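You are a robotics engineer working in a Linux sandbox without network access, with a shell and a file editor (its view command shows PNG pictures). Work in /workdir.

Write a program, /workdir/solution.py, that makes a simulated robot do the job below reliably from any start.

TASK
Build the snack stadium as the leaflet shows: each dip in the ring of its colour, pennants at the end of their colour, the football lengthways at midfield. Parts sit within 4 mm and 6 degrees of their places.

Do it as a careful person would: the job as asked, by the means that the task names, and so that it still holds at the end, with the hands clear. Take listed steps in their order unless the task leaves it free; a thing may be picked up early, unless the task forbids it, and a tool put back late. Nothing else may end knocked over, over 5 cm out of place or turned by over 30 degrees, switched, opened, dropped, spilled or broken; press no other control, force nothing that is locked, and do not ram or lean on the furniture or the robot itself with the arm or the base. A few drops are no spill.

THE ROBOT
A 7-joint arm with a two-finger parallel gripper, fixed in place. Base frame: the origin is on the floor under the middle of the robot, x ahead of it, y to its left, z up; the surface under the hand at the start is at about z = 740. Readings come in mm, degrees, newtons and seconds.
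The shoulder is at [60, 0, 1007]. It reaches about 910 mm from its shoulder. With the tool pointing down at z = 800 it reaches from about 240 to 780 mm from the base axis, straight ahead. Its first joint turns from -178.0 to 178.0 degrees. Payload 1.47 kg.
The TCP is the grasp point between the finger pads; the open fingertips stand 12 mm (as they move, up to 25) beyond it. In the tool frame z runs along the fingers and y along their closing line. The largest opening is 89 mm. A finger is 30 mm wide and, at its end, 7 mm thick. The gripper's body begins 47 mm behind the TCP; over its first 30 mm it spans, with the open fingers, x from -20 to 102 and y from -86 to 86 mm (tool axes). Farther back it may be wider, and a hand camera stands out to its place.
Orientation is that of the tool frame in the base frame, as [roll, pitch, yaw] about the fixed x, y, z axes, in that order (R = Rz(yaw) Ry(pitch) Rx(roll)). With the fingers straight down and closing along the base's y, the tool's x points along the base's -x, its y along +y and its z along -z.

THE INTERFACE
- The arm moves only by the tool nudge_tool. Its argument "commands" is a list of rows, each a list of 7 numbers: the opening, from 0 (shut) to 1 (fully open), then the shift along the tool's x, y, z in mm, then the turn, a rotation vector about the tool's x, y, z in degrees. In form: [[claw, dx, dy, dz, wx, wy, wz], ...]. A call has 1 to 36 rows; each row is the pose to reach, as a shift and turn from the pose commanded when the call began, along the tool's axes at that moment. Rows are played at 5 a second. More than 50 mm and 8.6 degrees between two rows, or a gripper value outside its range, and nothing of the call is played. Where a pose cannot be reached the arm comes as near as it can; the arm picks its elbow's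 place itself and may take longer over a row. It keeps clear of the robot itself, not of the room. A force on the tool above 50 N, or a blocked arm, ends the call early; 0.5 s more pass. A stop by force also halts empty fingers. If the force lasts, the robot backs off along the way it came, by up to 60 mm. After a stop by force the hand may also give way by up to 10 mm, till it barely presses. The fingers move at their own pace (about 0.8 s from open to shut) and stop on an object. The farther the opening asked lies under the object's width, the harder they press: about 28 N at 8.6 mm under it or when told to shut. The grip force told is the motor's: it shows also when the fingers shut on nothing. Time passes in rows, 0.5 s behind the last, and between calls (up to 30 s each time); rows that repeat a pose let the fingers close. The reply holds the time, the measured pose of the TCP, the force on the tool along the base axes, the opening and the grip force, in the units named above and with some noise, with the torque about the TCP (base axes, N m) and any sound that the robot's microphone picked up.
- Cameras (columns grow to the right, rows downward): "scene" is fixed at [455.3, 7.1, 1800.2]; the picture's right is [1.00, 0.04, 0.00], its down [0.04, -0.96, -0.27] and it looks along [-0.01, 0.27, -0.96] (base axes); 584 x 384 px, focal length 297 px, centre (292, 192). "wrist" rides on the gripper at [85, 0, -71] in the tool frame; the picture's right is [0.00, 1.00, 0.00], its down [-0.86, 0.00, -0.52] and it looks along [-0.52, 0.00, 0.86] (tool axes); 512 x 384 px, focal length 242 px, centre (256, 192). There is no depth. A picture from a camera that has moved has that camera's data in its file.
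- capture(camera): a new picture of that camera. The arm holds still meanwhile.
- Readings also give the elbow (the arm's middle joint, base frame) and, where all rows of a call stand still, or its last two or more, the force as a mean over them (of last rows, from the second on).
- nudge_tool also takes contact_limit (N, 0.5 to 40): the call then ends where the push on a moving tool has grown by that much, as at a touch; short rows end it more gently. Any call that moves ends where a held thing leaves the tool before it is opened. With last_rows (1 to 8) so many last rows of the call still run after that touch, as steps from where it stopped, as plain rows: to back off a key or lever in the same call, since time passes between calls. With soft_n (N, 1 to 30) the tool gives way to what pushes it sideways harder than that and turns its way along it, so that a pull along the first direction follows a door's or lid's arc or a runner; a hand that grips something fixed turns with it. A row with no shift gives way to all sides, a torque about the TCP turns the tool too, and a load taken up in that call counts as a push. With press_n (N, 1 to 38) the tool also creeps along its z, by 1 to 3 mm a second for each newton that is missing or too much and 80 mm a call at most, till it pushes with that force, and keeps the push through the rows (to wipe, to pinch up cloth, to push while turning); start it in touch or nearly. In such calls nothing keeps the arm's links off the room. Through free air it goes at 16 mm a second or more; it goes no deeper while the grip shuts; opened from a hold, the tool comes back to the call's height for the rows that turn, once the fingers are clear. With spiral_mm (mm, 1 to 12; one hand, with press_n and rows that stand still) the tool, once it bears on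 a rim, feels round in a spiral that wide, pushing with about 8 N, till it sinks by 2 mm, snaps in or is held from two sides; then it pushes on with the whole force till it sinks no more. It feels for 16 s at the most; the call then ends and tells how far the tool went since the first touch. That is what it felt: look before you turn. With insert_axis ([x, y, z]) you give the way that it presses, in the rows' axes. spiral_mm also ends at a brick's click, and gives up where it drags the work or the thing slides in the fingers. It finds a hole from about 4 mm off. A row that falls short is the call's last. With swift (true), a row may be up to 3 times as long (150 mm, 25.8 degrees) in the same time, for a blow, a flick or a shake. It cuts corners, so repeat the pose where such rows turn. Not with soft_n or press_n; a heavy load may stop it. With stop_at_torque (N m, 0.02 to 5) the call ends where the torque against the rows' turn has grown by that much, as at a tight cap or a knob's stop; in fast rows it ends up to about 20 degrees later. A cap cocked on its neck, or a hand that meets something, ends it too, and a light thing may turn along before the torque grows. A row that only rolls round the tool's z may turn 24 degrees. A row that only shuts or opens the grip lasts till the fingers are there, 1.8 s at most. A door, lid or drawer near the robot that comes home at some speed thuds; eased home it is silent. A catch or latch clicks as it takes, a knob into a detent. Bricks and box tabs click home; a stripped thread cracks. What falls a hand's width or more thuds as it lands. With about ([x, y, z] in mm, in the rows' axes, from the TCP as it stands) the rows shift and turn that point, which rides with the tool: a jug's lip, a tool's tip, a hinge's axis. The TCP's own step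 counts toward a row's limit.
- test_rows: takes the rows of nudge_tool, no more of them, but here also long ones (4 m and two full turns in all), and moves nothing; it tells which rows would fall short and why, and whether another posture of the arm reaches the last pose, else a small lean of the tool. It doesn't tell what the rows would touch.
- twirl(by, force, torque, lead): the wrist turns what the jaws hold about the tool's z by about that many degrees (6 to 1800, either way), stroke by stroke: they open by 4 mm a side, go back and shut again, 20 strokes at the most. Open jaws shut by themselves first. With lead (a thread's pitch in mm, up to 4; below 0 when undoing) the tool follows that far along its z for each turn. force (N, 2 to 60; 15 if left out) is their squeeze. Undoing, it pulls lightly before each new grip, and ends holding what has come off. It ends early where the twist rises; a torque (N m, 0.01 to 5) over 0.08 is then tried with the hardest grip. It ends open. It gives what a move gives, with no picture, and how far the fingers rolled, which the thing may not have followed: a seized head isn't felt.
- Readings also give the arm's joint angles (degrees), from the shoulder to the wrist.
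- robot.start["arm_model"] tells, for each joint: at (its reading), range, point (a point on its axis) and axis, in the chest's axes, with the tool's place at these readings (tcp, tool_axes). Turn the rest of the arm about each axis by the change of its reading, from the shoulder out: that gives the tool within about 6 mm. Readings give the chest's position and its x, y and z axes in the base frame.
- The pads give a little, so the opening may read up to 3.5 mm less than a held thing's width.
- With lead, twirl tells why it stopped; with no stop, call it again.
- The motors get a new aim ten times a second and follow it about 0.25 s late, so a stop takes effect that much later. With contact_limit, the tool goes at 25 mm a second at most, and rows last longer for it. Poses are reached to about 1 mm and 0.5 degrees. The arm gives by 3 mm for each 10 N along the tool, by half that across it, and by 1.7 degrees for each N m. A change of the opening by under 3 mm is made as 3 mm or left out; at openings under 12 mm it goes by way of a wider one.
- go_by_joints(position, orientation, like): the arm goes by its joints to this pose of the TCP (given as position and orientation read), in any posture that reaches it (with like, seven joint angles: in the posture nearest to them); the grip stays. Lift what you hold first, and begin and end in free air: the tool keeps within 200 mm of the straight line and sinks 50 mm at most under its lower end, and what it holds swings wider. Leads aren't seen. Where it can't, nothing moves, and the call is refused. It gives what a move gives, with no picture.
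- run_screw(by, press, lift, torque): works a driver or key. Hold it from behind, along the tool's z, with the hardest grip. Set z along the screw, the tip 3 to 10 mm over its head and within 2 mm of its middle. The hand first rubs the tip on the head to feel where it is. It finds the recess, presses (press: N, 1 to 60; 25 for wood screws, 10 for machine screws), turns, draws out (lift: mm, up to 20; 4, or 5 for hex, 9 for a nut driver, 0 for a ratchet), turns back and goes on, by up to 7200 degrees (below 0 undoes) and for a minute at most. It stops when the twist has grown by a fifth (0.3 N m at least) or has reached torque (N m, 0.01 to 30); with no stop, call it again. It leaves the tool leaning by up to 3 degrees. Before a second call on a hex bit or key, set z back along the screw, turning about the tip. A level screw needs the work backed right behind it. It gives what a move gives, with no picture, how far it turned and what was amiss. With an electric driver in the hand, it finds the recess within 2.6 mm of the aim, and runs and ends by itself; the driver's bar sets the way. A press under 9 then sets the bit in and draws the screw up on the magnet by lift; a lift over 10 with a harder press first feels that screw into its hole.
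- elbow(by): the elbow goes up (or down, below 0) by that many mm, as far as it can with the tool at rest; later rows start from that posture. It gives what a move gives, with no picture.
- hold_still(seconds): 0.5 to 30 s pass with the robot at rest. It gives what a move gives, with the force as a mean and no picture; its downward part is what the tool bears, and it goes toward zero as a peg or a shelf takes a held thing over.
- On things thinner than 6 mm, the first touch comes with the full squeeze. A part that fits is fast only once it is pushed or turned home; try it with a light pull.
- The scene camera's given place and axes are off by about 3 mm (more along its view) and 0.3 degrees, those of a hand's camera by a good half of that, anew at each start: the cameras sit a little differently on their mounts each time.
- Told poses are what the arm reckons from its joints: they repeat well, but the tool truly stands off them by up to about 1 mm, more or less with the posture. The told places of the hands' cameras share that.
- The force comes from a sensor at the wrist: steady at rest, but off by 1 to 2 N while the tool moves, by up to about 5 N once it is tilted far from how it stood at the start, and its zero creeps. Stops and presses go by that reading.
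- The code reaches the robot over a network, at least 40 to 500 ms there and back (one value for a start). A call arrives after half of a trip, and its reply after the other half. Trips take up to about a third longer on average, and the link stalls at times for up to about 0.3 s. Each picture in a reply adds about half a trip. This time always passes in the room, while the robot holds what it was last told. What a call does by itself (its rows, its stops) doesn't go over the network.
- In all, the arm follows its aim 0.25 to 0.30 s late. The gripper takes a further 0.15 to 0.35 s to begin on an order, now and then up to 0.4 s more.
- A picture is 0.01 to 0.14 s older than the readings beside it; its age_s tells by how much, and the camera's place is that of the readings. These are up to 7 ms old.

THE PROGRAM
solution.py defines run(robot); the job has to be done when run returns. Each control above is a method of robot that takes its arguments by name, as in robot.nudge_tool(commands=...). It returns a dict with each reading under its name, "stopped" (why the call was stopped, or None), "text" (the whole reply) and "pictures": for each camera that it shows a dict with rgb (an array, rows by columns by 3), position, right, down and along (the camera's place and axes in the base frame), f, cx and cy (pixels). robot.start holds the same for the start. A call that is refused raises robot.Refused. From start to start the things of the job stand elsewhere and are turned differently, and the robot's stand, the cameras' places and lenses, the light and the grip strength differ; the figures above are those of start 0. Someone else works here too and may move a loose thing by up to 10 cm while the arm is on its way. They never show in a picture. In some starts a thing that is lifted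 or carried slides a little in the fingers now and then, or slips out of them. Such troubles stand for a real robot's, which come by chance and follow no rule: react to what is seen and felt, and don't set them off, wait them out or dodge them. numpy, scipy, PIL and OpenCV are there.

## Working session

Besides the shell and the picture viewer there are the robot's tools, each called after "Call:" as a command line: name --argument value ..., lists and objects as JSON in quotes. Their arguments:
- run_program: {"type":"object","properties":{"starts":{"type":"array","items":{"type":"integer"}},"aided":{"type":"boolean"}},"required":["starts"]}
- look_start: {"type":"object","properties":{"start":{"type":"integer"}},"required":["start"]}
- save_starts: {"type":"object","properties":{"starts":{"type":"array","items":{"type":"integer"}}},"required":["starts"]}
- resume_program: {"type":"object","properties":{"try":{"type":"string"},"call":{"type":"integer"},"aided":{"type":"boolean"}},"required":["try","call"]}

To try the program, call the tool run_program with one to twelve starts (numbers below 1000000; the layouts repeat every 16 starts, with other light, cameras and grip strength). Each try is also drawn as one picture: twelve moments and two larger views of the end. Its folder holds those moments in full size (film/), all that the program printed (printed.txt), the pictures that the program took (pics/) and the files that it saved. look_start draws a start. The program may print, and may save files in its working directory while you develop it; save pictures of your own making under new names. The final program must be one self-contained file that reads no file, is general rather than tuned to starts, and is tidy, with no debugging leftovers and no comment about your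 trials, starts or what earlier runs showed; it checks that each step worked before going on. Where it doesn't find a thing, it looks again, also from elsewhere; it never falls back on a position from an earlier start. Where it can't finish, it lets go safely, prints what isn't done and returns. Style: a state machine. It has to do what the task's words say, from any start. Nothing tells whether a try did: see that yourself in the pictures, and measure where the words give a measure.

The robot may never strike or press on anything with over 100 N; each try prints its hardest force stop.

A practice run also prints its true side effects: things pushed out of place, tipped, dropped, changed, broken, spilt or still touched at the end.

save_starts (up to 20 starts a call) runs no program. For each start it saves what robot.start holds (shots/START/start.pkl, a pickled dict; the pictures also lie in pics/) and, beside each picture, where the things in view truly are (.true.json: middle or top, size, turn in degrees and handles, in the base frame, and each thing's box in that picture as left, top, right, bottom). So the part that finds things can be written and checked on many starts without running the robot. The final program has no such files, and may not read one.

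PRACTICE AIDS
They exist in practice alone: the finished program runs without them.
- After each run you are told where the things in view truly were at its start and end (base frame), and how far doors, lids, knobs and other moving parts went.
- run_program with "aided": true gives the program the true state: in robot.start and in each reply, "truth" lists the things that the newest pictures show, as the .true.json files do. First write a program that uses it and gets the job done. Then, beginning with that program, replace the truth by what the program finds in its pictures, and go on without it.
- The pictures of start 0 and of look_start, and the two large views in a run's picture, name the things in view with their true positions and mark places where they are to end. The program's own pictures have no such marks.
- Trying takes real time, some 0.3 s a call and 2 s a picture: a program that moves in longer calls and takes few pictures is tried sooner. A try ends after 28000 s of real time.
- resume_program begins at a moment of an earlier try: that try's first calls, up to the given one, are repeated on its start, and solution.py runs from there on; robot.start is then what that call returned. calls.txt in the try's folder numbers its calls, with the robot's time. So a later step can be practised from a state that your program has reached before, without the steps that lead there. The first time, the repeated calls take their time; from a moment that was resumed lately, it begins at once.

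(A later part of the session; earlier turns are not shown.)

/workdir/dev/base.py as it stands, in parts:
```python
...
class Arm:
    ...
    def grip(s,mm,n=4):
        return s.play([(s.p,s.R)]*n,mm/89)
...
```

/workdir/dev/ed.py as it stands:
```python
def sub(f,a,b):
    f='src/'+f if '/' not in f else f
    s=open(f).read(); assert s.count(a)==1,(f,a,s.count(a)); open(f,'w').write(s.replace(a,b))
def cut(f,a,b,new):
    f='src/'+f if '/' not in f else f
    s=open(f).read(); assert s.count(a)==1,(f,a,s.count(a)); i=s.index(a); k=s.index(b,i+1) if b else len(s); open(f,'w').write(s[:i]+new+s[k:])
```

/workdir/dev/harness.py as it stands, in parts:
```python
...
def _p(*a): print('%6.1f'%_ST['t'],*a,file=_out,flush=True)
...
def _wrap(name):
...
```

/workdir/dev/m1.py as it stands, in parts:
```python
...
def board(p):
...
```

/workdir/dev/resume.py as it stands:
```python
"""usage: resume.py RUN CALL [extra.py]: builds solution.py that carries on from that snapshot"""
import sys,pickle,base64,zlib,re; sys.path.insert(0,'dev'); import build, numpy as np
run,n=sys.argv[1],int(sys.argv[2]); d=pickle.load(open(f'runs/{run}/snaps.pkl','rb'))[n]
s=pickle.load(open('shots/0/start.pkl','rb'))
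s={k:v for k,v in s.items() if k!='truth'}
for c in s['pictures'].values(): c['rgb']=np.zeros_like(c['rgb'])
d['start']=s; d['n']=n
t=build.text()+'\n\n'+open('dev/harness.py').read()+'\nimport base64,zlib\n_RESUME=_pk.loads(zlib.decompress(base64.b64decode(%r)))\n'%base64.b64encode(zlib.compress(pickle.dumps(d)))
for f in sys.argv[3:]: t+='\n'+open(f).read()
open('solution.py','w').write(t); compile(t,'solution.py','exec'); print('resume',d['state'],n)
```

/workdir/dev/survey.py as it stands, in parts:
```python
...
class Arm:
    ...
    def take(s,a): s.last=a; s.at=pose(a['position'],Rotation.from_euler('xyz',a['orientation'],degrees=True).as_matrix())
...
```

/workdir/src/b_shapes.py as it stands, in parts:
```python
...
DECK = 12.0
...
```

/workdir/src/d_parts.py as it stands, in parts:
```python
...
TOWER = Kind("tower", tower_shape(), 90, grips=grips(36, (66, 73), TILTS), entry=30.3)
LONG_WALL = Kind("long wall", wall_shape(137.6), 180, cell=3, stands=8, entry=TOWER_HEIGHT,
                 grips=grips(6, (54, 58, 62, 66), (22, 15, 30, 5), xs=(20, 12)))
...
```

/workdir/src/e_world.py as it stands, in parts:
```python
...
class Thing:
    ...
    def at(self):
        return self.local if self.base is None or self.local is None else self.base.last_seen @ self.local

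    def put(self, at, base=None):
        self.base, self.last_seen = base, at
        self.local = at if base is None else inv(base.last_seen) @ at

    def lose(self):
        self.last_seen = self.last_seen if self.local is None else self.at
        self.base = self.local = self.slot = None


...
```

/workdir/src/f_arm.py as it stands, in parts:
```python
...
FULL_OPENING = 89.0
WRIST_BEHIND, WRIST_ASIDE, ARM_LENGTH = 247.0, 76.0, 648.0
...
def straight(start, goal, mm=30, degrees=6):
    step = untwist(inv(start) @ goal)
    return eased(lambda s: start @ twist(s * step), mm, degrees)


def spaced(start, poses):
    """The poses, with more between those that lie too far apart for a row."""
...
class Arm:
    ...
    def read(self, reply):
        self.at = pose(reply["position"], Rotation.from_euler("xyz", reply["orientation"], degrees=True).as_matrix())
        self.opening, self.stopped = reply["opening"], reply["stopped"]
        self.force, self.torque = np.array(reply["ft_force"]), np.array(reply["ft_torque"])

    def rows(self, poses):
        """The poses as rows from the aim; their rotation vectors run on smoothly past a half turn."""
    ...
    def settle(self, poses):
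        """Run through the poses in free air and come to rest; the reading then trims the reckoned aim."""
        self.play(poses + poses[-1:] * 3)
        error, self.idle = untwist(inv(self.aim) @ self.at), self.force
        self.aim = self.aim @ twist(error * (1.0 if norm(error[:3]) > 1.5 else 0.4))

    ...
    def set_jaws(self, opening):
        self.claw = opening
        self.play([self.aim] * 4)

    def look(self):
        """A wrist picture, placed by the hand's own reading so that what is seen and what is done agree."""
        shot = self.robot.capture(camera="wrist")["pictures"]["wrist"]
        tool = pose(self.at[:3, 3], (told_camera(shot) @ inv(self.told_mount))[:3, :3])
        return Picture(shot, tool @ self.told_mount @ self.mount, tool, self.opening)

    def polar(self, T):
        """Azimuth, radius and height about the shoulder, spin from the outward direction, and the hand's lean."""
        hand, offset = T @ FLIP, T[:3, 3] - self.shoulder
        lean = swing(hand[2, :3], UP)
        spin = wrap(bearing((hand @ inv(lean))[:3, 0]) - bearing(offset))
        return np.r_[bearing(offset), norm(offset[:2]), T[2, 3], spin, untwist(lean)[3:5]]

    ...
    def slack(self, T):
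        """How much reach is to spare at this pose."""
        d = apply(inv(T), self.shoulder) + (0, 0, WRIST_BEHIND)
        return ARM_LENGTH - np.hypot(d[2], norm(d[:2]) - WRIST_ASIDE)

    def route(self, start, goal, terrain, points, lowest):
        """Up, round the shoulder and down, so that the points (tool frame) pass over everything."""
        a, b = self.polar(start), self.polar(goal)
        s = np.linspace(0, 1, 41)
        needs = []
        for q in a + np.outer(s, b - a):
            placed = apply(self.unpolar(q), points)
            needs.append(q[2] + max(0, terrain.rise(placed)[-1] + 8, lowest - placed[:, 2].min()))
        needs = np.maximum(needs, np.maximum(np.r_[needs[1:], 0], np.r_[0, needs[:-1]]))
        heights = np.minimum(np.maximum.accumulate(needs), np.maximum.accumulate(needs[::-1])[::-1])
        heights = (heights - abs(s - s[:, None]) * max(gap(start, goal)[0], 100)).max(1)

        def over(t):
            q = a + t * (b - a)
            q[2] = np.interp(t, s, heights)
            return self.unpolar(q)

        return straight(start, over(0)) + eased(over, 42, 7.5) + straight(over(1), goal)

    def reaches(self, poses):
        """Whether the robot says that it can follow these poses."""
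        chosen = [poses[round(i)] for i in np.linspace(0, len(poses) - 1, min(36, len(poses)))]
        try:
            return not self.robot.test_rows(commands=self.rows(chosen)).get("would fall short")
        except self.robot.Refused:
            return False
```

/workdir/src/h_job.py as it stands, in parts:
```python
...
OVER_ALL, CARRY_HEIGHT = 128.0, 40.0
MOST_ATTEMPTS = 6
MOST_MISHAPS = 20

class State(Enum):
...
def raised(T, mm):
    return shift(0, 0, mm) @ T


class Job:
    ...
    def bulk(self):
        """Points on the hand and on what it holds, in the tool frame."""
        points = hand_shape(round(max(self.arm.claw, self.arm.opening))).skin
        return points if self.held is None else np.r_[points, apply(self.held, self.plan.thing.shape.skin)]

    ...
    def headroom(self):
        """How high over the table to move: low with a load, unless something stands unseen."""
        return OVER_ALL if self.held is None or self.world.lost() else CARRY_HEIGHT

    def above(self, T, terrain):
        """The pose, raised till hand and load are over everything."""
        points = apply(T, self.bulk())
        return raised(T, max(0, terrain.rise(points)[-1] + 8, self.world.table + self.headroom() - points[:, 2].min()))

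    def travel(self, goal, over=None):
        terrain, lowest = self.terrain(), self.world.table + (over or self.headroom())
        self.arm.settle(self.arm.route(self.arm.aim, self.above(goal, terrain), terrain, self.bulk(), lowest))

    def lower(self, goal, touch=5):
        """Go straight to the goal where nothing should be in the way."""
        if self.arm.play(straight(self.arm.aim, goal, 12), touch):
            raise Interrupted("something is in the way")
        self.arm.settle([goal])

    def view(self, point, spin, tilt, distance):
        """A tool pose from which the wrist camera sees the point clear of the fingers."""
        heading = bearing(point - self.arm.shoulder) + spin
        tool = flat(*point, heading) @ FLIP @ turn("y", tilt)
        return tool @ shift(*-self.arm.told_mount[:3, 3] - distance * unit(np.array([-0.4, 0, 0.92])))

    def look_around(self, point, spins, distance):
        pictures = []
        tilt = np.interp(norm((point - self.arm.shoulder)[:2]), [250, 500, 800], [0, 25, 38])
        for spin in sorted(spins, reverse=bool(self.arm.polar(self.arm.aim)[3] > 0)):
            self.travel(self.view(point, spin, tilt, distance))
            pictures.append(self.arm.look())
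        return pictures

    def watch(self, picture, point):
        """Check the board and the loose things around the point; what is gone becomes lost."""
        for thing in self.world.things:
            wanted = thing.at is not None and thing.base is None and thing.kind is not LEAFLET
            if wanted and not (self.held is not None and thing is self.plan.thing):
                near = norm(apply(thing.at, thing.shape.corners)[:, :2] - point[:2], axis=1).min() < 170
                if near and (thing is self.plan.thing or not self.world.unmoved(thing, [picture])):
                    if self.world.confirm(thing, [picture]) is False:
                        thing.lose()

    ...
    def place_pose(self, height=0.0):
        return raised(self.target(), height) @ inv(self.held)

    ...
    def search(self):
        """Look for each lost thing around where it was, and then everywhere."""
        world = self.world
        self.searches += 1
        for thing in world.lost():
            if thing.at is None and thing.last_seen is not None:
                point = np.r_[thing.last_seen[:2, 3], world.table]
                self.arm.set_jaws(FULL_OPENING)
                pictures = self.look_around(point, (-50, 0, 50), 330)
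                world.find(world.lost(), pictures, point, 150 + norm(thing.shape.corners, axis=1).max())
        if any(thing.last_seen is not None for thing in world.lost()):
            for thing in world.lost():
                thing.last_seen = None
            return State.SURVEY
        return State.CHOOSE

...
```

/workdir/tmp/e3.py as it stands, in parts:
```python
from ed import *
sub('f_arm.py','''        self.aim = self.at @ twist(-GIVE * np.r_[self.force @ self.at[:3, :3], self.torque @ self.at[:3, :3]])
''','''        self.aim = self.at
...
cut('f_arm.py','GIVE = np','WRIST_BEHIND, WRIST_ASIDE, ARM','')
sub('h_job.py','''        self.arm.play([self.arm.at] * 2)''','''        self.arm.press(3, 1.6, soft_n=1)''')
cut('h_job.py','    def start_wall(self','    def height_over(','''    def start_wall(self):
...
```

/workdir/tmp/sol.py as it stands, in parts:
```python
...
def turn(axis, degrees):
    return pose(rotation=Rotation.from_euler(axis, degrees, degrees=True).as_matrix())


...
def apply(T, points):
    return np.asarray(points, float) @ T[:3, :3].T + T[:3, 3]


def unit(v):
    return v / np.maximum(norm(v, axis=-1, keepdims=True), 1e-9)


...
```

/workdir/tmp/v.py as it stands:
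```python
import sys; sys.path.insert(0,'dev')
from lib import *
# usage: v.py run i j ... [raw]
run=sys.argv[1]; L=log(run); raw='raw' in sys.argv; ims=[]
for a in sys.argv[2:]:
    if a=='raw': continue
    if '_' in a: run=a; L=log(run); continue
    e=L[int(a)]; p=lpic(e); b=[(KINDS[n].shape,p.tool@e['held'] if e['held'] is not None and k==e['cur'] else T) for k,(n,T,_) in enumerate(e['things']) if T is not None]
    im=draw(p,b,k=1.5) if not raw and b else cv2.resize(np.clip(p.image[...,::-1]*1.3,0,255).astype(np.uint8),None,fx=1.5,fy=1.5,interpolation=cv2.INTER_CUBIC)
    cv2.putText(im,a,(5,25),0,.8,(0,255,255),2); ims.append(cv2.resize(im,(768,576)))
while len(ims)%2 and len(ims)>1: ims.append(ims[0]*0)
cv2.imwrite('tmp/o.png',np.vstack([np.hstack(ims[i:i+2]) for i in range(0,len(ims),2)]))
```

Call:
run_program --starts '[8,10,5,6]' --aided true

```text
start 8: the program ran to its end; ended at 1040 s after 504 calls; force stops 0; side effects: none; picture: runs/026_start8/film.png
truly, at the start (base frame, mm): stadium field middle [335.0, 340.0, 761.0], turned -41.0 degrees; corner tower middle [91.0, 405.0, 778.0], turned 97.0 degrees; corner tower middle [166.0, 481.0, 778.0], turned -52.0 degrees; corner tower middle [360.0, 594.0, 778.0], turned -94.0 degrees; corner tower middle [469.0, 486.0, 778.0], turned 100.0 degrees; long stadium wall middle [161.0, 568.0, 777.0], turned 37.0 degrees; long stadium wall middle [137.0, 600.0, 777.0], turned 37.0 degrees; short stadium wall middle [113.0, 632.0, 777.0], turned 37.0 degrees; short stadium wall middle [89.0, 664.0, 777.0], turned 37.0 degrees; salsa dip middle [501.0, 160.0, 758.0], turned 105.0 degrees; guacamole dip middle [400.0, 61.0, 758.0], turned -74.0 degrees; queso dip middle [545.0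, 74.0, 758.0], turned -44.0 degrees; sour cream dip middle [455.0, -3.0, 758.0], turned -127.0 degrees; goal post middle [567.0, 244.0, 792.0], turned 5.0 degrees; goal post middle [658.0, 321.0, 792.0], turned -82.0 degrees; scoreboard middle [627.0, 153.0, 767.0], turned -59.0 degrees
truly, at the end (base frame, mm): stadium field middle [335.0, 340.0, 761.0], turned -41.0 degrees; corner tower middle [520.0, 323.0, 789.0], turned 48.0 degrees; corner tower middle [295.0, 521.0, 789.0], turned -43.0 degrees; corner tower middle [149.0, 357.0, 789.0], turned -132.0 degrees; corner tower middle [374.0, 158.0, 789.0], turned 139.0 degrees; long stadium wall middle [262.0, 257.0, 781.0], turned 139.0 degrees; long stadium wall middle [407.0, 422.0, 781.0], turned 139.0 degrees; short stadium wall middle [447.0, 241.0, 781.0], turned 49.0 degrees; short stadium wall middle [222.0, 439.0, 781.0], turned 49.0 degrees; salsa dip middle [337.0, 437.0, 770.0], turned 155.0 degrees; guacamole dip middle [431.0, 355.0, 770.0], turned -37.0 degrees; queso dip middle [240.0, 326.0, 770.0], turned 7.0 degrees; sour cream dip middle [332.0, 244.0, 770.0], turned -75.0 degrees; goal post middle [419.0, 265.0, 804.0], turned -42.0 degrees; goal post middle [250.0, 414.0, 804.0], turned -41.0 degrees; scoreboard middle [407.0, 422.0, 823.0], turned 138.0 degrees
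The snack stadium is built.

start 10: the program ran to its end; ended at 986 s after 502 calls; force stops 0; side effects: none; picture: runs/026_start10/film.png
truly, at the start (base frame, mm): stadium field middle [343.0, 400.0, 761.0], turned -45.0 degrees; corner tower middle [153.0, 502.0, 778.0], turned -34.0 degrees; corner tower middle [155.0, 349.0, 778.0], turned -16.0 degrees; corner tower middle [303.0, 657.0, 778.0], turned 26.0 degrees; corner tower middle [467.0, 559.0, 778.0], turned 14.0 degrees; long stadium wall middle [140.0, 618.0, 777.0], turned 53.0 degrees; long stadium wall middle [108.0, 643.0, 777.0], turned 53.0 degrees; short stadium wall middle [76.0, 667.0, 777.0], turned 53.0 degrees; short stadium wall middle [44.0, 691.0, 777.0], turned 53.0 degrees; salsa dip middle [517.0, 240.0, 758.0], turned -142.0 degrees; guacamole dip middle [419.0, 159.0, 758.0], turned -39.0 degrees; queso dip middle [560.0, 183.0, 758.0], turned -39.0 degrees; sour cream dip middle [515.0, 87.0, 758.0], turned -23.0 degrees; goal post middle [618.0, 434.0, 792.0], turned 154.0 degrees; goal post middle [518.0, 478.0, 792.0], turned 96.0 degrees; scoreboard middle [629.0, 115.0, 767.0], turned 178.0 degrees
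truly, at the end (base frame, mm): stadium field middle [343.0, 400.0, 761.0], turned -45.0 degrees; corner tower middle [371.0, 215.0, 789.0], turned -45.0 degrees; corner tower middle [527.0, 371.0, 789.0], turned -45.0 degrees; corner tower middle [315.0, 583.0, 789.0], turned 45.0 degrees; corner tower middle [159.0, 428.0, 789.0], turned 45.0 degrees; long stadium wall middle [265.0, 322.0, 781.0], turned 135.0 degrees; long stadium wall middle [421.0, 477.0, 781.0], turned 135.0 degrees; short stadium wall middle [237.0, 505.0, 781.0], turned 45.0 degrees; short stadium wall middle [448.0, 293.0, 781.0], turned 45.0 degrees; salsa dip middle [352.0, 496.0, 770.0], turned -52.0 degrees; guacamole dip middle [440.0, 409.0, 770.0], turned 21.0 degrees; queso dip middle [247.0, 391.0, 770.0], turned -72.0 degrees; sour cream dip middle [335.0, 304.0, 770.0], turned 19.0 degrees; goal post middle [263.0, 479.0, 804.0], turned 134.0 degrees; goal post middle [423.0, 320.0, 804.0], turned 135.0 degrees; scoreboard middle [420.0, 478.0, 823.0], turned -45.0 degrees
The snack stadium is built.

start 5: the program ran to its end; ended at 1149 s after 503 calls; force stops 0; side effects: none; picture: runs/026_start5/film.png
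truly, at the start (base frame, mm): stadium field middle [308.0, 364.0, 761.0], turned -45.0 degrees; corner tower middle [44.0, 457.0, 778.0], turned 93.0 degrees; corner tower middle [115.0, 489.0, 778.0], turned -43.0 degrees; corner tower middle [220.0, 574.0, 778.0], turned 120.0 degrees; corner tower middle [345.0, 587.0, 778.0], turned -77.0 degrees; long stadium wall middle [143.0, 632.0, 777.0], turned 43.0 degrees; long stadium wall middle [116.0, 661.0, 777.0], turned 43.0 degrees; short stadium wall middle [89.0, 690.0, 777.0], turned 43.0 degrees; short stadium wall middle [61.0, 719.0, 777.0], turned 43.0 degrees; salsa dip middle [458.0, 193.0, 758.0], turned 21.0 degrees; guacamole dip middle [381.0, 133.0, 758.0], turned -35.0 degrees; queso dip middle [558.0, 133.0, 758.0], turned 38.0 degrees; sour cream dip middle [495.0, 82.0, 758.0], turned -75.0 degrees; goal post middle [449.0, 485.0, 792.0], turned 10.0 degrees; goal post middle [569.0, 371.0, 792.0], turned 137.0 degrees; scoreboard middle [655.0, 80.0, 767.0], turned -30.0 degrees
truly, at the end (base frame, mm): stadium field middle [308.0, 364.0, 761.0], turned -45.0 degrees; corner tower middle [336.0, 180.0, 789.0], turned 45.0 degrees; corner tower middle [492.0, 336.0, 789.0], turned -46.0 degrees; corner tower middle [279.0, 548.0, 789.0], turned 135.0 degrees; corner tower middle [124.0, 393.0, 789.0], turned -46.0 degrees; long stadium wall middle [229.0, 286.0, 781.0], turned 135.0 degrees; long stadium wall middle [385.0, 442.0, 781.0], turned 135.0 degrees; short stadium wall middle [413.0, 258.0, 781.0], turned 45.0 degrees; short stadium wall middle [202.0, 470.0, 781.0], turned 45.0 degrees; salsa dip middle [317.0, 461.0, 770.0], turned 38.0 degrees; guacamole dip middle [404.0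, 373.0, 770.0], turned 40.0 degrees; queso dip middle [212.0, 356.0, 770.0], turned 99.0 degrees; sour cream dip middle [300.0, 268.0, 770.0], turned -29.0 degrees; goal post middle [227.0, 444.0, 804.0], turned -45.0 degrees; goal post middle [387.0, 284.0, 804.0], turned 135.0 degrees; scoreboard middle [385.0, 443.0, 823.0], turned 135.0 degrees
The snack stadium is built.

start 6: the program ran to its end; ended at 971 s after 502 calls; force stops 0; side effects: none; picture: runs/026_start6/film.png
truly, at the start (base frame, mm): stadium field middle [449.0, 364.0, 761.0], turned -45.0 degrees; corner tower middle [54.0, 574.0, 778.0], turned 52.0 degrees; corner tower middle [257.0, 483.0, 778.0], turned 130.0 degrees; corner tower middle [494.0, 610.0, 778.0], turned 171.0 degrees; corner tower middle [330.0, 554.0, 778.0], turned 1.0 degrees; long stadium wall middle [256.0, 572.0, 777.0], turned 42.0 degrees; long stadium wall middle [229.0, 601.0, 777.0], turned 42.0 degrees; short stadium wall middle [202.0, 631.0, 777.0], turned 42.0 degrees; short stadium wall middle [175.0, 660.0, 777.0], turned 42.0 degrees; salsa dip middle [602.0, 172.0, 758.0], turned -44.0 degrees; guacamole dip middle [456.0, 92.0, 758.0], turned -74.0 degrees; queso dip middle [642.0, 99.0, 758.0], turned -32.0 degrees; sour cream dip middle [548.0, 65.0, 758.0], turned -49.0 degrees; goal post middle [831.0, 299.0, 792.0], turned 158.0 degrees; goal post middle [679.0, 306.0, 792.0], turned 136.0 degrees; scoreboard middle [665.0, 186.0, 767.0], turned -46.0 degrees
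truly, at the end (base frame, mm): stadium field middle [449.0, 364.0, 761.0], turned -45.0 degrees; corner tower middle [477.0, 181.0, 789.0], turned 46.0 degrees; corner tower middle [265.0, 393.0, 789.0], turned 135.0 degrees; corner tower middle [633.0, 336.0, 789.0], turned 134.0 degrees; corner tower middle [420.0, 548.0, 789.0], turned -45.0 degrees; long stadium wall middle [371.0, 286.0, 781.0], turned -45.0 degrees; long stadium wall middle [526.0, 443.0, 781.0], turned -45.0 degrees; short stadium wall middle [342.0, 470.0, 781.0], turned 45.0 degrees; short stadium wall middle [554.0, 258.0, 781.0], turned 45.0 degrees; salsa dip middle [458.0, 461.0, 770.0], turned -44.0 degrees; guacamole dip middle [546.0, 374.0, 770.0], turned -44.0 degrees; queso dip middle [353.0, 356.0, 770.0], turned -48.0 degrees; sour cream dip middle [441.0, 269.0, 770.0], turned -22.0 degrees; goal post middle [529.0, 284.0, 804.0], turned 135.0 degrees; goal post middle [370.0, 444.0, 804.0], turned 135.0 degrees; scoreboard middle [527.0, 442.0, 823.0], turned -45.0 degrees
The snack stadium is built.
```

```bash
cd /workdir; python tmp/sum.py 026; grep -h "held s" runs/026_start8/debug.txt | cut -c1-100 | awk 'NR%2==0' | head -22; grep -h "final" runs/026_start*/debug.txt | awk '{print $3,$4,$5,$6,$7,$8}' | sort | awk '/pennant|football|scoreboard/' | tr '\n' ';'
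```

```text
== 026_start5 1149.0 !! The snack stadium is built.
   inserts 20 spirals 0 final (2.8, 0.4)
== 026_start6  971.4 !! The snack stadium is built.
   goal post at (-113, 0) |  259.4 held s0.48 n132 [-0.02 -0.22 0.07 0.02 -0.05 -0.03] SLID [ 0. 0. -5.68 -0. 0. -0. ]
   inserts 20 spirals 0 final (2.6, 0.3)
   true in hand: pic 43 t 259.4 goal post [-0.2 -0.1  6.4] tilt 1 vs 0.0
== 026_start8 1040.3 !! The snack stadium is built.
   inserts 20 spirals 0 final (1.8, 0.1)
== 026_start10  986.4 !! The snack stadium is built.
   inserts 20 spirals 0 final (1.6, 0.2)
 136.7      held s0.73 n190 [ 0.15 -0.03 -0.19 -0.01 -0.04  0.  ] 
 173.9      held s0.72 n189 [ 0.06 -0.07 -0.05  0.01 -0.   -0.  ] 
 208.2      held s0.69 n190 [ 0.14 -0.01  0.04 -0.   -0.17  0.  ] 
 242.1      held s0.75 n196 [ 0.08 -0.06  0.01  0.01 -0.22  0.  ] 
 275.2      held s0.60 n157 [ 0.02  0.06 -0.23  0.02  0.24  0.17] 
 315.3      held s0.67 n134 [ 0.1   0.14 -0.48 -0.1   0.23 -0.06] 
 363.8      held s0.83 n44 [ 0.15 -0.03 -0.19  0.   -0.04  0.15] 
 401.3      held s0.76 n292 [ 0.15 -0.02 -0.   -0.15 -0.19  0.03] 
 441.5      held s0.82 n292 [ 0.07 -0.04 -0.24  0.07 -0.31 -0.05] 
 481.5      held s0.79 n290 [ 0.45 -0.04 -0.29 -0.04 -0.22 -0.01] 
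 522.9      held s0.80 n291 [ 0.39  0.02 -0.31 -0.08 -0.11  0.02] 
 565.9      held s0.96 n82 [ 0.02 -0.07 -0.05 -0.   -0.01  0.02] 
 631.4      held s0.83 n82 [-0.01 -0.04  0.02 -0.   -0.07  0.02] 
 696.6      held s0.85 n74 [ 0.33 -0.16 -0.14 -0.    0.03  0.04] 
 758.6      held s0.77 n79 [ 0.04 -0.    0.28 -0.   -0.05  0.02] 
 828.0      held s0.87 n125 [ 0.1  -0.03 -0.17 -0.02  0.33  0.04] 
 869.8      held s0.79 n157 [ 0.01  0.23 -0.19 -0.08 -0.03 -0.07] 
 913.4      held s0.79 n162 [ 0.12 -0.14 -0.11  0.06 -0.07  0.57] 
 956.4      held s0.82 n165 [ 0.22 -0.05 -0.67 -0.01  0.3   0.25] 
 999.9      held s0.87 n166 [ 0.2   0.1  -0.28 -0.09  0.15  0.16] 
blue pennant [0.5 0.2]  ;blue pennant [0.6 0.8]  ;blue pennant [0.6 1.5]  ;blue pennant [0.7 0.1]  ;blue pennant [0.7 0.6]  ;blue pennant [1.1 0.4]  ;blue pennant [1.4 0.3]  ;blue pennant [1.5 0.4]  ;football [1. 1.7]   ;football [1.5 1. ]  ;football [1.8 0.1]   ;football [2.6 0.3]   ;orange pennant [0.2 0.1]  ;orange pennant [0.6 1.2]  ;orange pennant [0.6 1.3]  ;orange pennant [0.7 0.5]  ;orange pennant [0.7 2.2]  ;orange pennant [0.8 0.1]  ;orange pennant [1.4 0.2]  ;orange pennant [1.6 0.2]  ;scoreboard [0.9 0.3]   ;scoreboard [0.9 0.3]   ;scoreboard [1. 0.4]   ;scoreboard [1.1 0.2]   ;
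```

View /workdir/runs/026_start8/film.png

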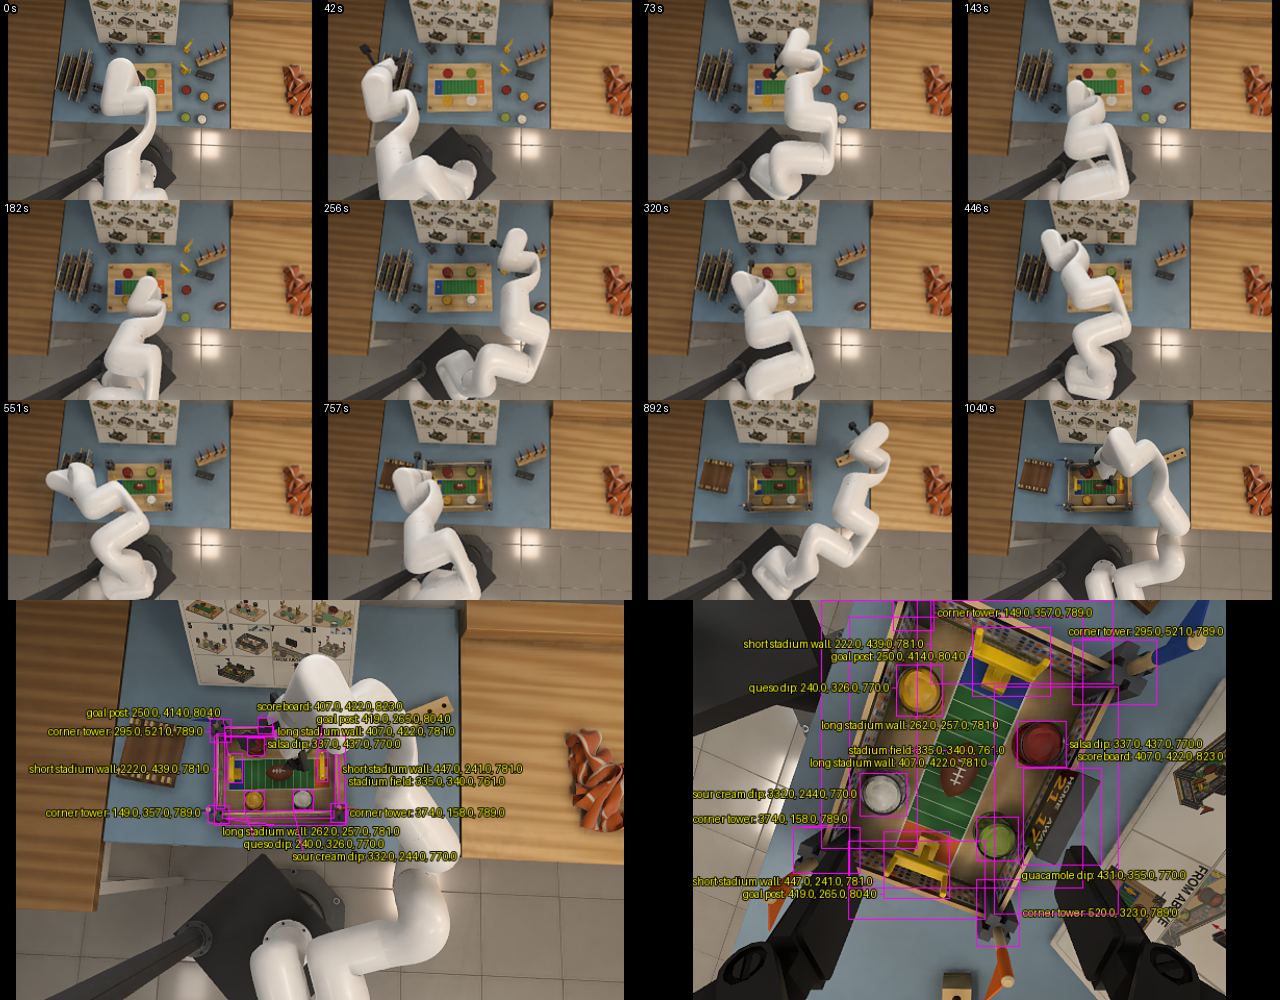

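```bash
cd /workdir; cp -r src tmp/src_026; grep -h "placed football\|placed scoreboard" runs/026_start*/debug.txt; grep -h "fit football" runs/026_start5/debug.txt runs/026_start6/debug.txt | cut -c1-110; grep -n "CHOOSE call" runs/026_start8/debug.txt | awk '{printf "%s:%s ", $2,$5}'; echo;  grep -n "CHOOSE call" runs/026_start10/debug.txt | awk '{printf "%s:%s ", $2,$5}'; python tmp/v.py 024_start11 108 110 021_start9 42 44 raw
```

```text
 358.8    placed football [-0.47 -0.31  0.23  0.    0.01  1.07] OK
 799.7    placed scoreboard [ 0.18  0.52 -0.11  0.05  0.01 -0.54] OK
 411.8    placed football [ 0.29 -0.38  0.18  0.    0.01  1.54] OK
 928.6    placed scoreboard [ 0.46 -0.2  -0.11  0.06 -0.15  0.29] OK
 349.4    placed football [-0.46  1.24  0.18 -0.01  0.02 -0.02] OK
 785.4    placed scoreboard [ 0.48 -0.33 -0.06  0.01  0.01 -0.16] OK
 371.7    placed football [-0.67 -0.34  0.15  0.    0.   -0.33] OK
 841.9    placed scoreboard [ 0.65  0.69  0.1  -0.   -0.1  -0.  ] OK
 376.5      fit football s0.80 p0.89 n54 [ 0.06 -0.05  0.15  0.    0.   -0.75]
 382.8      fit football s0.72 p0.72 n50 [-0.12  0.1   0.   -0.   -0.   -0.43]
 387.8      fit football s0.70 p0.44 n44 [-0.07  0.03  0.04  0.   -0.   -0.15]
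 411.8      fit football s0.96 p0.87 n52 [ 0.29 -0.38  0.18  0.    0.01  1.54]
1144.5      fit football s0.96 p0.89 n224 [-0.95 -0.03  0.38  0.   -0.    0.17]
 319.9      fit football s1.00 p0.87 n54 [ 1.11 -0.08  0.16  0.    0.    0.04]
 325.1      fit football s1.00 p0.61 n50 [ 0.2   0.16  0.24 -0.    0.   -0.17]
 329.2      fit football s0.95 p0.34 n44 [ 0.57 -0.3   0.13 -0.   -0.   -0.15]
 349.4      fit football s0.87 p0.83 n52 [-0.46  1.24  0.18 -0.01  0.02 -0.02]
 967.3      fit football s0.95 p0.87 n224 [-1.56  0.1   0.62 -0.   -0.01 -0.3 ]
80.1:34 144.9:55 181.9:76 215.9:97 249.8:118 289.8:141 329.8:164 371.7:186 416.1:209 456.2:232 496.7:255 537.5:278 601.1:303 666.9:328 731.8:353 793.9:378 841.9:402 884.3:425 927.9:448 970.9:471 CHOOSE: 
77.2:34 139.8:55 174.9:76 211.2:97 245.7:118 283.4:141 321.9:164 358.8:185 399.9:208 440.7:231 479.9:254 515.0:277 575.7:302 637.9:327 697.9:352 758.5:377 799.7:400 840.7:423 881.8:446 922.2:469 962.1:492 
```

View /workdir/tmp/o.png

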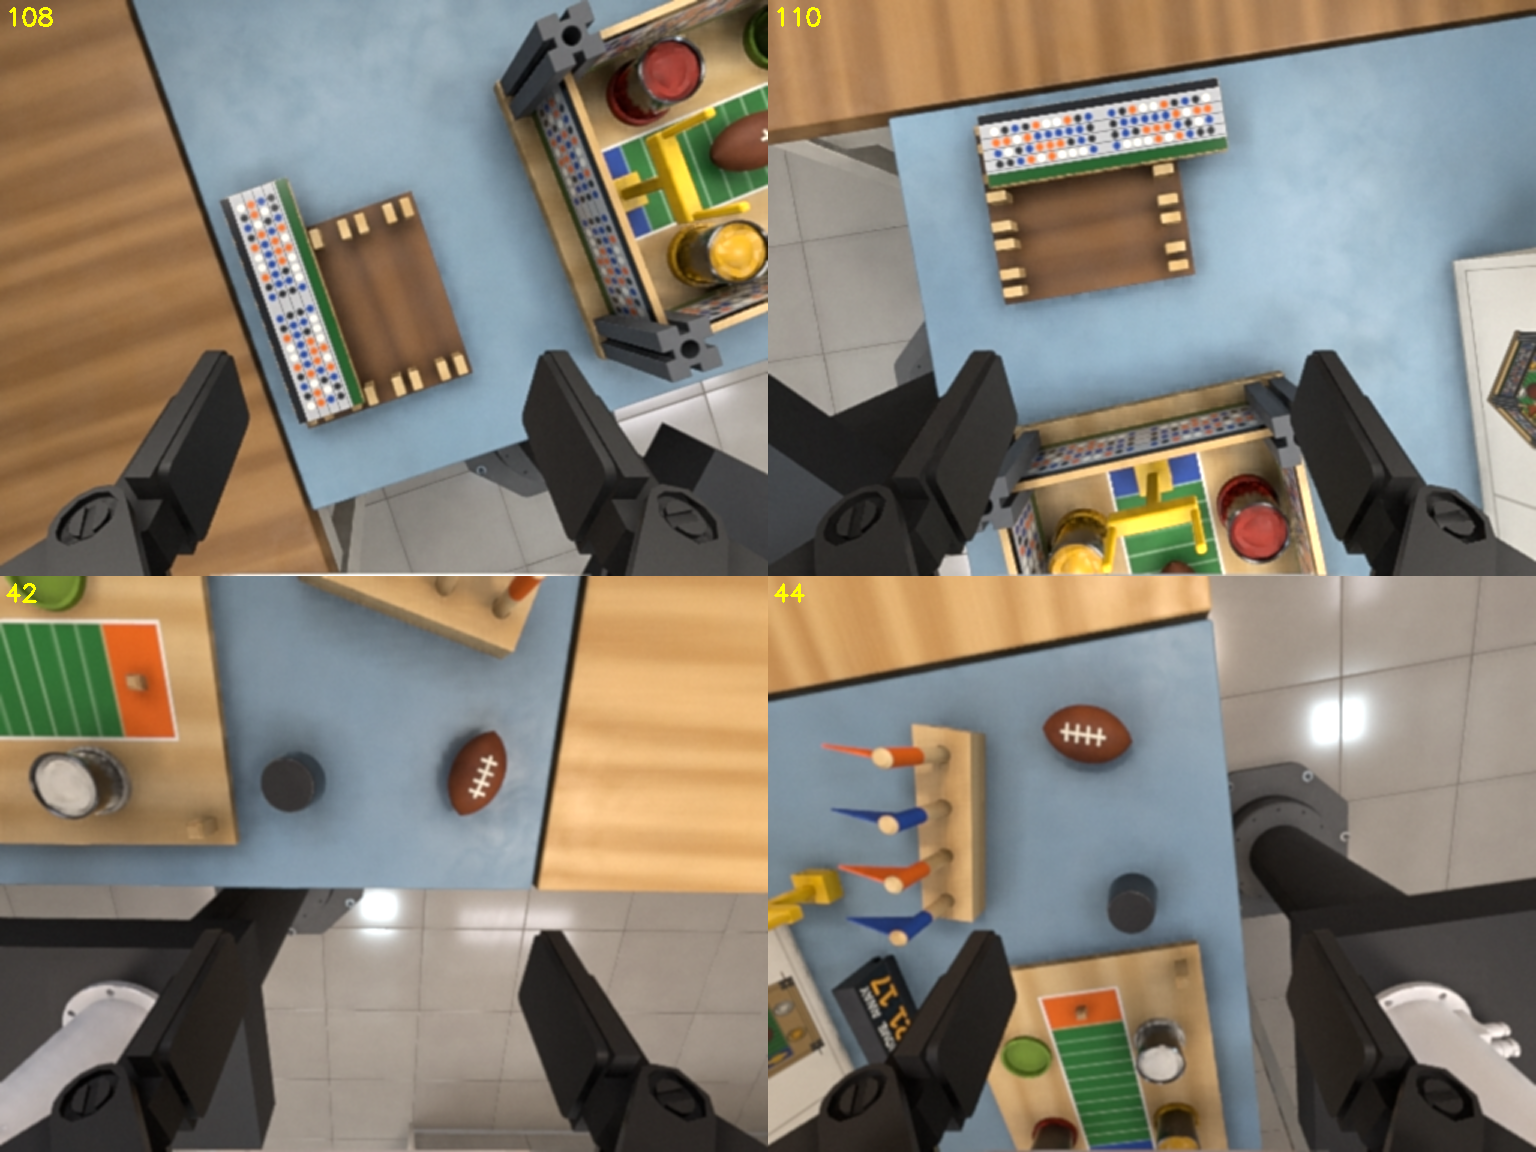

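```bash
cd /workdir; PYTHONPATH=dev python - <<'E'
from ed import *
cut('h_job.py','    def travel(self','    def lower(self','''    def way_to(self, goal, over=None):
        terrain, lowest = self.terrain(), self.world.table + (over or self.headroom())
        return self.arm.route(self.arm.aim, self.above(goal, terrain), terrain, self.bulk(), lowest)

    def travel(self, goal, over=None):
        self.arm.settle(self.way_to(goal, over))

''')
cut('h_job.py','    def look_around(self','    def watch(self','''    def look_around(self, point, distance, views=ALL_ROUND):
        """Pictures of the point from those of the views that the arm can take."""
        arm, pictures = self.arm, []
        arm.set_jaws(FULL_OPENING)
        for spin, tilts in views[::-1 if arm.polar(arm.aim)[3] > 0 else 1]:
            for tilt in tilts:
                way = self.way_to(self.view(point, spin, tilt, distance))
                if arm.slack(way[-1]) > 5 and arm.wrist_room(way[-1]) > 0 and arm.reaches(way):
                    arm.settle(way)
                    pictures.append(arm.look())
                    break
        return pictures

''')
sub('h_job.py','MOST_ATTEMPTS = 6\n','''ALL_ROUND = ((-100, (-5, 10)), (-45, (55, 42, -5)), (0, (-5, 10, 35)), (45, (55, 42, -5)), (100, (-5, 10)))
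FROM_ABOVE = tuple((spin, (20, 35, 0)) for spin in (-100, -35, 35, 100))
MOST_ATTEMPTS = 6
''')
sub('h_job.py','''                self.arm.set_jaws(FULL_OPENING)
                pictures = self.look_around(point, (-50, 0, 50), 330)
''','''                pictures = self.look_around(point, 330)
''')
sub('h_job.py','''        self.arm.set_jaws(FULL_OPENING)
        pictures = self.look_around(apply(world.board.at, (0, 0, DECK)), (-110, -35, 35, 110), 330)
''','''        pictures = self.look_around(apply(world.board.at, (0, 0, DECK)), 330, FROM_ABOVE)
''')
sub('f_arm.py','''    def route(self''','''    def wrist_room(self, T):
        """How much room is to spare between the wrist and the robot's own column."""
        return (apply(T, (0, 0, -WRIST_BEHIND)) - self.shoulder)[:2] @ unit((T[:3, 3] - self.shoulder)[:2]) - 150

    def route(self''')
E
cat > tmp/drop1.py <<'E'
# scripted drops: pictures for the any-pose search
_RNG=np.random.default_rng(_SEED); _DROPS=[]
def _carry(self):
    arm,W,plan=self.arm,self.world,self.plan; k=plan.thing.kind
    if k.name.split()[-1] not in _WHICH or sum(d==k.name.split()[-1] for d in _DROPS)>=_WHICH[k.name.split()[-1]]:
        self.travel(self.place_pose()); return State.ALIGN
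    _DROPS.append(k.name.split()[-1])
    way=self.way_to(self.place_pose()); n=int(len(way)*_RNG.uniform(*_FRAC))+1
    if _RNG.random()<_TILT:
        g=raised(arm.aim,45)@turn('y',_RNG.choice([35,-30]))@turn('x',_RNG.uniform(-20,20)); arm.settle(straight(arm.aim,self.above(g,self.terrain()))); last=arm.at@self.held; arm.set_jaws(FULL_OPENING)
    else:
        way=way[:min(n+5,36)]; rows=arm.rows(spaced(arm.aim,way))[:36]
        for r in rows[max(0,n-2):]: r[0]=min(1,(plan.grip.width+25)/89)
        arm.read(arm.robot.nudge_tool(commands=rows)); arm.aim=arm.at; arm.claw=rows[-1][0]*89; last=way[min(n,len(way)-1)]@self.held
    self.held=None; plan.thing.put(last); plan.thing.lose()
    arm.settle(straight(arm.aim,self.above(arm.aim,self.terrain())))
    _p('DROPPED',k.name,last[:3,3],'from pic',len(_LOG)); _ST['state']='drop'
    self.look_around(np.r_[last[:2,3],W.table],330)
    for e in _LOG:
        if e['state']=='drop' and 'last' not in e: e['last']=last; e['drop']=len(_DROPS); e['rack']=[T for _,T in W.rack]
    plan.thing.last_seen=None; self.slots.remove(plan.slot) if k is not TOWER and k is not LONG_WALL else None
    if k in(TOWER,LONG_WALL): plan.slot.attempts=0
    if all(sum(d==q for d in _DROPS)>=m for q,m in _WHICH.items()): return State.END
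    return State.CHOOSE
Job.carry=_carry; _wrap('carry')
_sn=_snap
def _snap(j,name):
    try: _sn(j,name)
    except ValueError: pass
E
cat > tmp/c1.py <<'E'
_SEED=1; _WHICH={'dip':4,'post':2,'football':1,'tower':4}; _FRAC=(.1,.6); _TILT=.4
E
python dev/resume.py 026_start8 34 tmp/c1.py tmp/drop1.py
```

```text
resume choose 34
```

Call:
resume_program --try "026_start8" --call 34 --aided true

```text
start 8: the program ran to its end; ended at 922 s after 469 calls; force stops 0; side effects: st dip green broken; picture: runs/027_start8/film.png
truly, at the start (base frame, mm): stadium field middle [335.0, 340.0, 761.0], turned -41.0 degrees; corner tower middle [91.0, 405.0, 778.0], turned 97.0 degrees; corner tower middle [166.0, 481.0, 778.0], turned -52.0 degrees; corner tower middle [360.0, 594.0, 778.0], turned -94.0 degrees; corner tower middle [469.0, 486.0, 778.0], turned 100.0 degrees; long stadium wall middle [161.0, 568.0, 777.0], turned 37.0 degrees; long stadium wall middle [137.0, 600.0, 777.0], turned 37.0 degrees; short stadium wall middle [113.0, 632.0, 777.0], turned 37.0 degrees; short stadium wall middle [89.0, 664.0, 777.0], turned 37.0 degrees; salsa dip middle [501.0, 160.0, 758.0], turned 105.0 degrees; guacamole dip middle [400.0, 61.0, 758.0], turned -74.0 degrees; queso dip middle [545.0, 74.0, 758.0], turned -44.0 degrees; sour cream dip middle [455.0, -3.0, 758.0], turned -127.0 degrees; goal post middle [567.0, 244.0, 792.0], turned 5.0 degrees; goal post middle [658.0, 321.0, 792.0], turned -82.0 degrees; scoreboard middle [627.0, 153.0, 767.0], turned -59.0 degrees
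truly, at the end (base frame, mm): stadium field middle [335.0, 340.0, 761.0], turned -41.0 degrees; corner tower middle [8.0, 402.0, 758.0], turned 88.0 degrees; corner tower middle [200.0, 534.0, 758.0], turned -72.0 degrees; corner tower middle [349.0, 595.0, 778.0], turned -80.0 degrees; corner tower middle [389.0, 570.0, 758.0], turned -13.0 degrees; long stadium wall middle [159.0, 570.0, 777.0], turned 37.0 degrees; long stadium wall middle [137.0, 600.0, 777.0], turned 37.0 degrees; short stadium wall middle [113.0, 632.0, 777.0], turned 37.0 degrees; short stadium wall middle [88.0, 664.0, 777.0], turned 37.0 degrees; salsa dip middle [636.0, 263.0, 763.0], turned 40.0 degrees; guacamole dip middle [-5909.0, -6841.0, -60003.0], turned -5.0 degrees; queso dip middle [438.0, 37.0, 763.0], turned -47.0 degrees; sour cream dip middle [464.0, -3.0, 758.0], turned -124.0 degrees; goal post middle [250.0, 415.0, 804.0], turned 138.0 degrees; goal post middle [535.0, 438.0, 750.0], turned 147.0 degrees; scoreboard middle [627.0, 153.0, 767.0], turned -59.0 degrees
Interrupted in APPROACH: something is in the way
Interrupted in CARRY: the arm fell short
Interrupted in RECOVER: the arm fell short
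Interrupted in RECOVER: the arm fell short
Interrupted in APPROACH: something is in the way
Interrupted in APPROACH: something is in the way
Interrupted in APPROACH: something is in the way
Interrupted in APPROACH: something is in the way
Interrupted in APPROACH: something is in the way
Interrupted in APPROACH: something is in the way
Interrupted in APPROACH: something is in the way
Interrupted in APPROACH: something is in the way
Interrupted in APPROACH: something is in the way
Interrupted in APPROACH: something is in the way
Interrupted in APPROACH: something is in the way
Interrupted in APPROACH: something is in the way
Interrupted in APPROACH: something is in the way
Interrupted in APPROACH: something is in the way
Interrupted in APPROACH: something is in the way
Interrupted in APPROACH: something is in the way
Not done: the tower at (-150, 110) on the board
Not done: the tower at (150, 110) on the board
Not done: the tower at (150, -110) on the board
Not done: the tower at (-150, -110) on the board
Not done: the long wall at (0, 110) on the board
Not done: the long wall at (0, -110) on the board
Not done: the short wall at (150, 0) on the board
Not done: the short wall at (-150, 0) on the board
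Not done: the scoreboard at (0, 110) on the board
Not done: the blue pennant at (-150, 110) on the board
Not done: the orange pennant at (150, 110) on the board
Not done: the orange pennant at (150, -110) on the board
Not done: the blue pennant at (-150, -110) on the board
```

```bash
cd /workdir; grep -E "DROPPED|!! Int|test:" runs/027_start8/debug.txt | cut -c1-160 | head -40; python tmp/v.py 027_start8 3 4 5 6 raw
```

```text
 109.6 DROPPED yellow dip [439.71 222.71 784.91] from pic 3
 166.3 DROPPED white dip [454.03  -2.49 854.02] from pic 11
 225.2 DROPPED green dip [405.71  74.38 865.86] from pic 19
 270.7 !! Interrupted in APPROACH: something is in the way
 297.7 DROPPED red dip [446.97 310.72 865.84] from pic 29
 394.9 !! Interrupted in CARRY: the arm fell short
 397.4 !! Interrupted in RECOVER: the arm fell short
 399.9 !! Interrupted in RECOVER: the arm fell short
 406.9 DROPPED goal post [571.65 328.68 871.86] from pic 43
 508.7 DROPPED football [566.72  22.96 870.98] from pic 57
 569.4 DROPPED tower [ 91.3  404.32 867.58] from pic 65
 588.4    test: would fall short: row 11, 12, 13, 14, 15, 16, 17 (row 11: the arm would meet the robot's body; short by 18.0 mm and 6.0 degrees; no clear postur
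 588.4    test: would fall short: row 12, 13, 14, 15, 16 (row 12: the arm would meet the robot's body; short by 7.0 mm and 3.0 degrees; no clear posture reaches
 624.8 DROPPED tower [429.48 492.69 878.39] from pic 73
 678.1 DROPPED tower [195.93 478.31 867.57] from pic 81
 720.0 !! Interrupted in APPROACH: something is in the way
 733.2 !! Interrupted in APPROACH: something is in the way
 746.3 !! Interrupted in APPROACH: something is in the way
 759.3 !! Interrupted in APPROACH: something is in the way
 772.5 !! Interrupted in APPROACH: something is in the way
 785.8 !! Interrupted in APPROACH: something is in the way
 798.9 !! Interrupted in APPROACH: something is in the way
 812.0 !! Interrupted in APPROACH: something is in the way
 825.1 !! Interrupted in APPROACH: something is in the way
 838.1 !! Interrupted in APPROACH: something is in the way
 851.1 !! Interrupted in APPROACH: something is in the way
 864.4 !! Interrupted in APPROACH: something is in the way
 877.5 !! Interrupted in APPROACH: something is in the way
 890.6 !! Interrupted in APPROACH: something is in the way
 903.7 !! Interrupted in APPROACH: something is in the way
 916.8 !! Interrupted in APPROACH: something is in the way
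```

View /workdir/runs/027_start8/film.png

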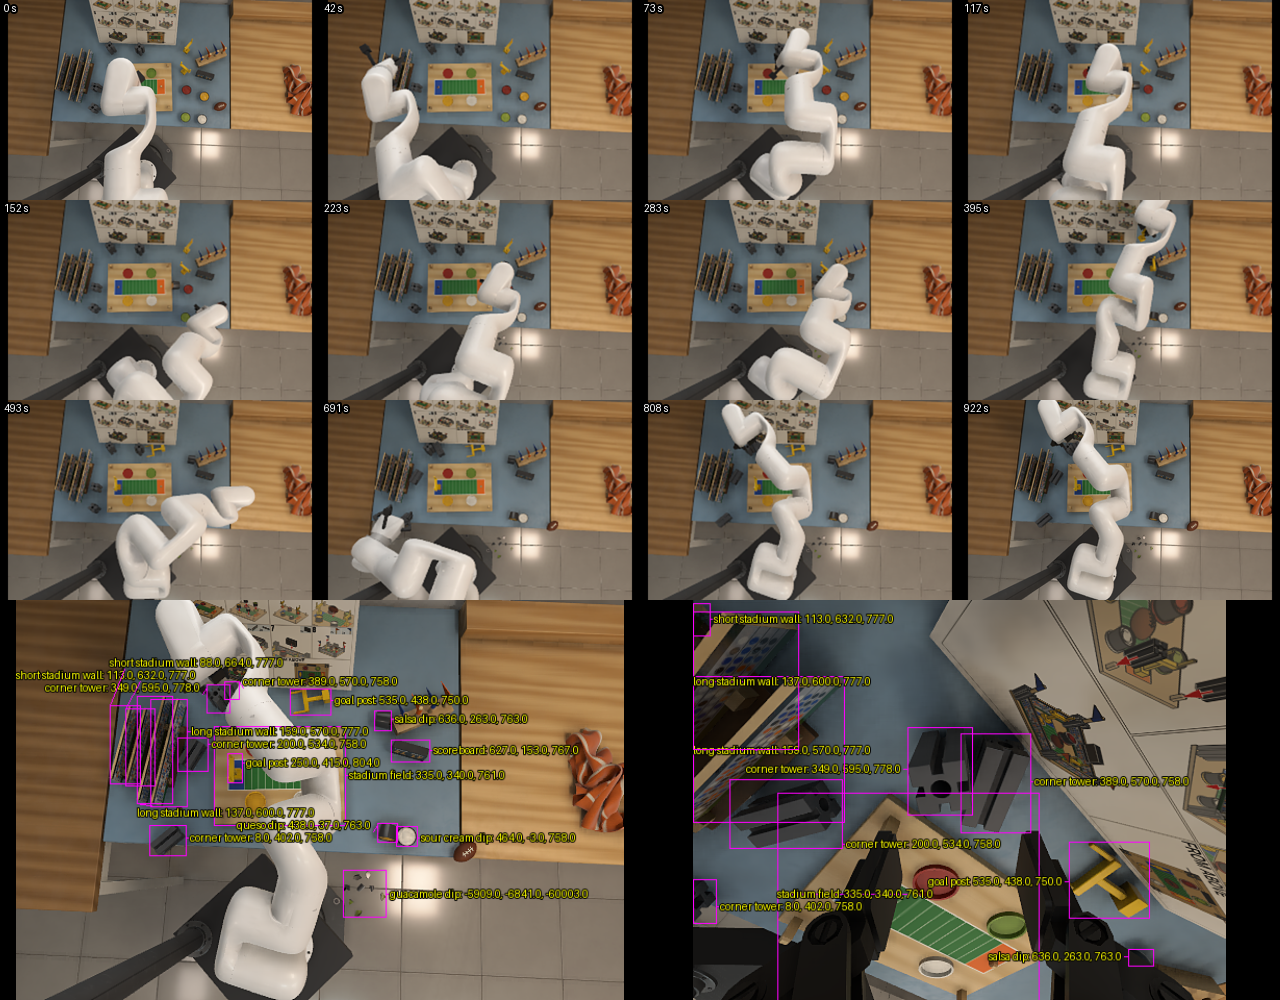

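```bash
cd /workdir; cat > tmp/c1.py <<'E'
_SEED=2; _WHICH={'wall':2,'scoreboard':1,'pennant':4}; _FRAC=(.05,.5); _TILT=.0
E
python dev/resume.py 026_start8 328 tmp/c1.py tmp/drop1.py
```

```text
resume choose 328
```

Call:
resume_program --try "026_start8" --call 328 --aided true

```text
start 8: the program ran to its end; ended at 1035 s after 198 calls; force stops 0; side effects: none; picture: runs/028_start8/film.png
truly, at the start (base frame, mm): stadium field middle [335.0, 340.0, 761.0], turned -41.0 degrees; corner tower middle [91.0, 405.0, 778.0], turned 97.0 degrees; corner tower middle [166.0, 481.0, 778.0], turned -52.0 degrees; corner tower middle [360.0, 594.0, 778.0], turned -94.0 degrees; corner tower middle [469.0, 486.0, 778.0], turned 100.0 degrees; long stadium wall middle [161.0, 568.0, 777.0], turned 37.0 degrees; long stadium wall middle [137.0, 600.0, 777.0], turned 37.0 degrees; short stadium wall middle [113.0, 632.0, 777.0], turned 37.0 degrees; short stadium wall middle [89.0, 664.0, 777.0], turned 37.0 degrees; salsa dip middle [501.0, 160.0, 758.0], turned 105.0 degrees; guacamole dip middle [400.0, 61.0, 758.0], turned -74.0 degrees; queso dip middle [545.0, 74.0, 758.0], turned -44.0 degrees; sour cream dip middle [455.0, -3.0, 758.0], turned -127.0 degrees; goal post middle [567.0, 244.0, 792.0], turned 5.0 degrees; goal post middle [658.0, 321.0, 792.0], turned -82.0 degrees; scoreboard middle [627.0, 153.0, 767.0], turned -59.0 degrees
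truly, at the end (base frame, mm): stadium field middle [335.0, 340.0, 761.0], turned -41.0 degrees; corner tower middle [520.0, 323.0, 789.0], turned 49.0 degrees; corner tower middle [295.0, 521.0, 789.0], turned -43.0 degrees; corner tower middle [150.0, 357.0, 789.0], turned -133.0 degrees; corner tower middle [374.0, 158.0, 789.0], turned 139.0 degrees; long stadium wall middle [262.0, 256.0, 781.0], turned 139.0 degrees; long stadium wall middle [407.0, 422.0, 781.0], turned 139.0 degrees; short stadium wall middle [145.0, 618.0, 772.0], turned 37.0 degrees; short stadium wall middle [112.0, 643.0, 772.0], turned 37.0 degrees; salsa dip middle [337.0, 437.0, 770.0], turned 155.0 degrees; goal post middle [419.0, 265.0, 804.0], turned -41.0 degrees; goal post middle [250.0, 414.0, 804.0], turned -41.0 degrees; scoreboard middle [581.0, 175.0, 751.0], turned -31.0 degrees; blue pennant middle [649.0, 249.0, 744.0], turned -17.0 degrees; orange pennant middle [856.0, 254.0, 744.0], turned -83.0 degrees; blue pennant middle [712.0, 300.0, 744.0], turned 22.0 degrees
The snack stadium is built.
```

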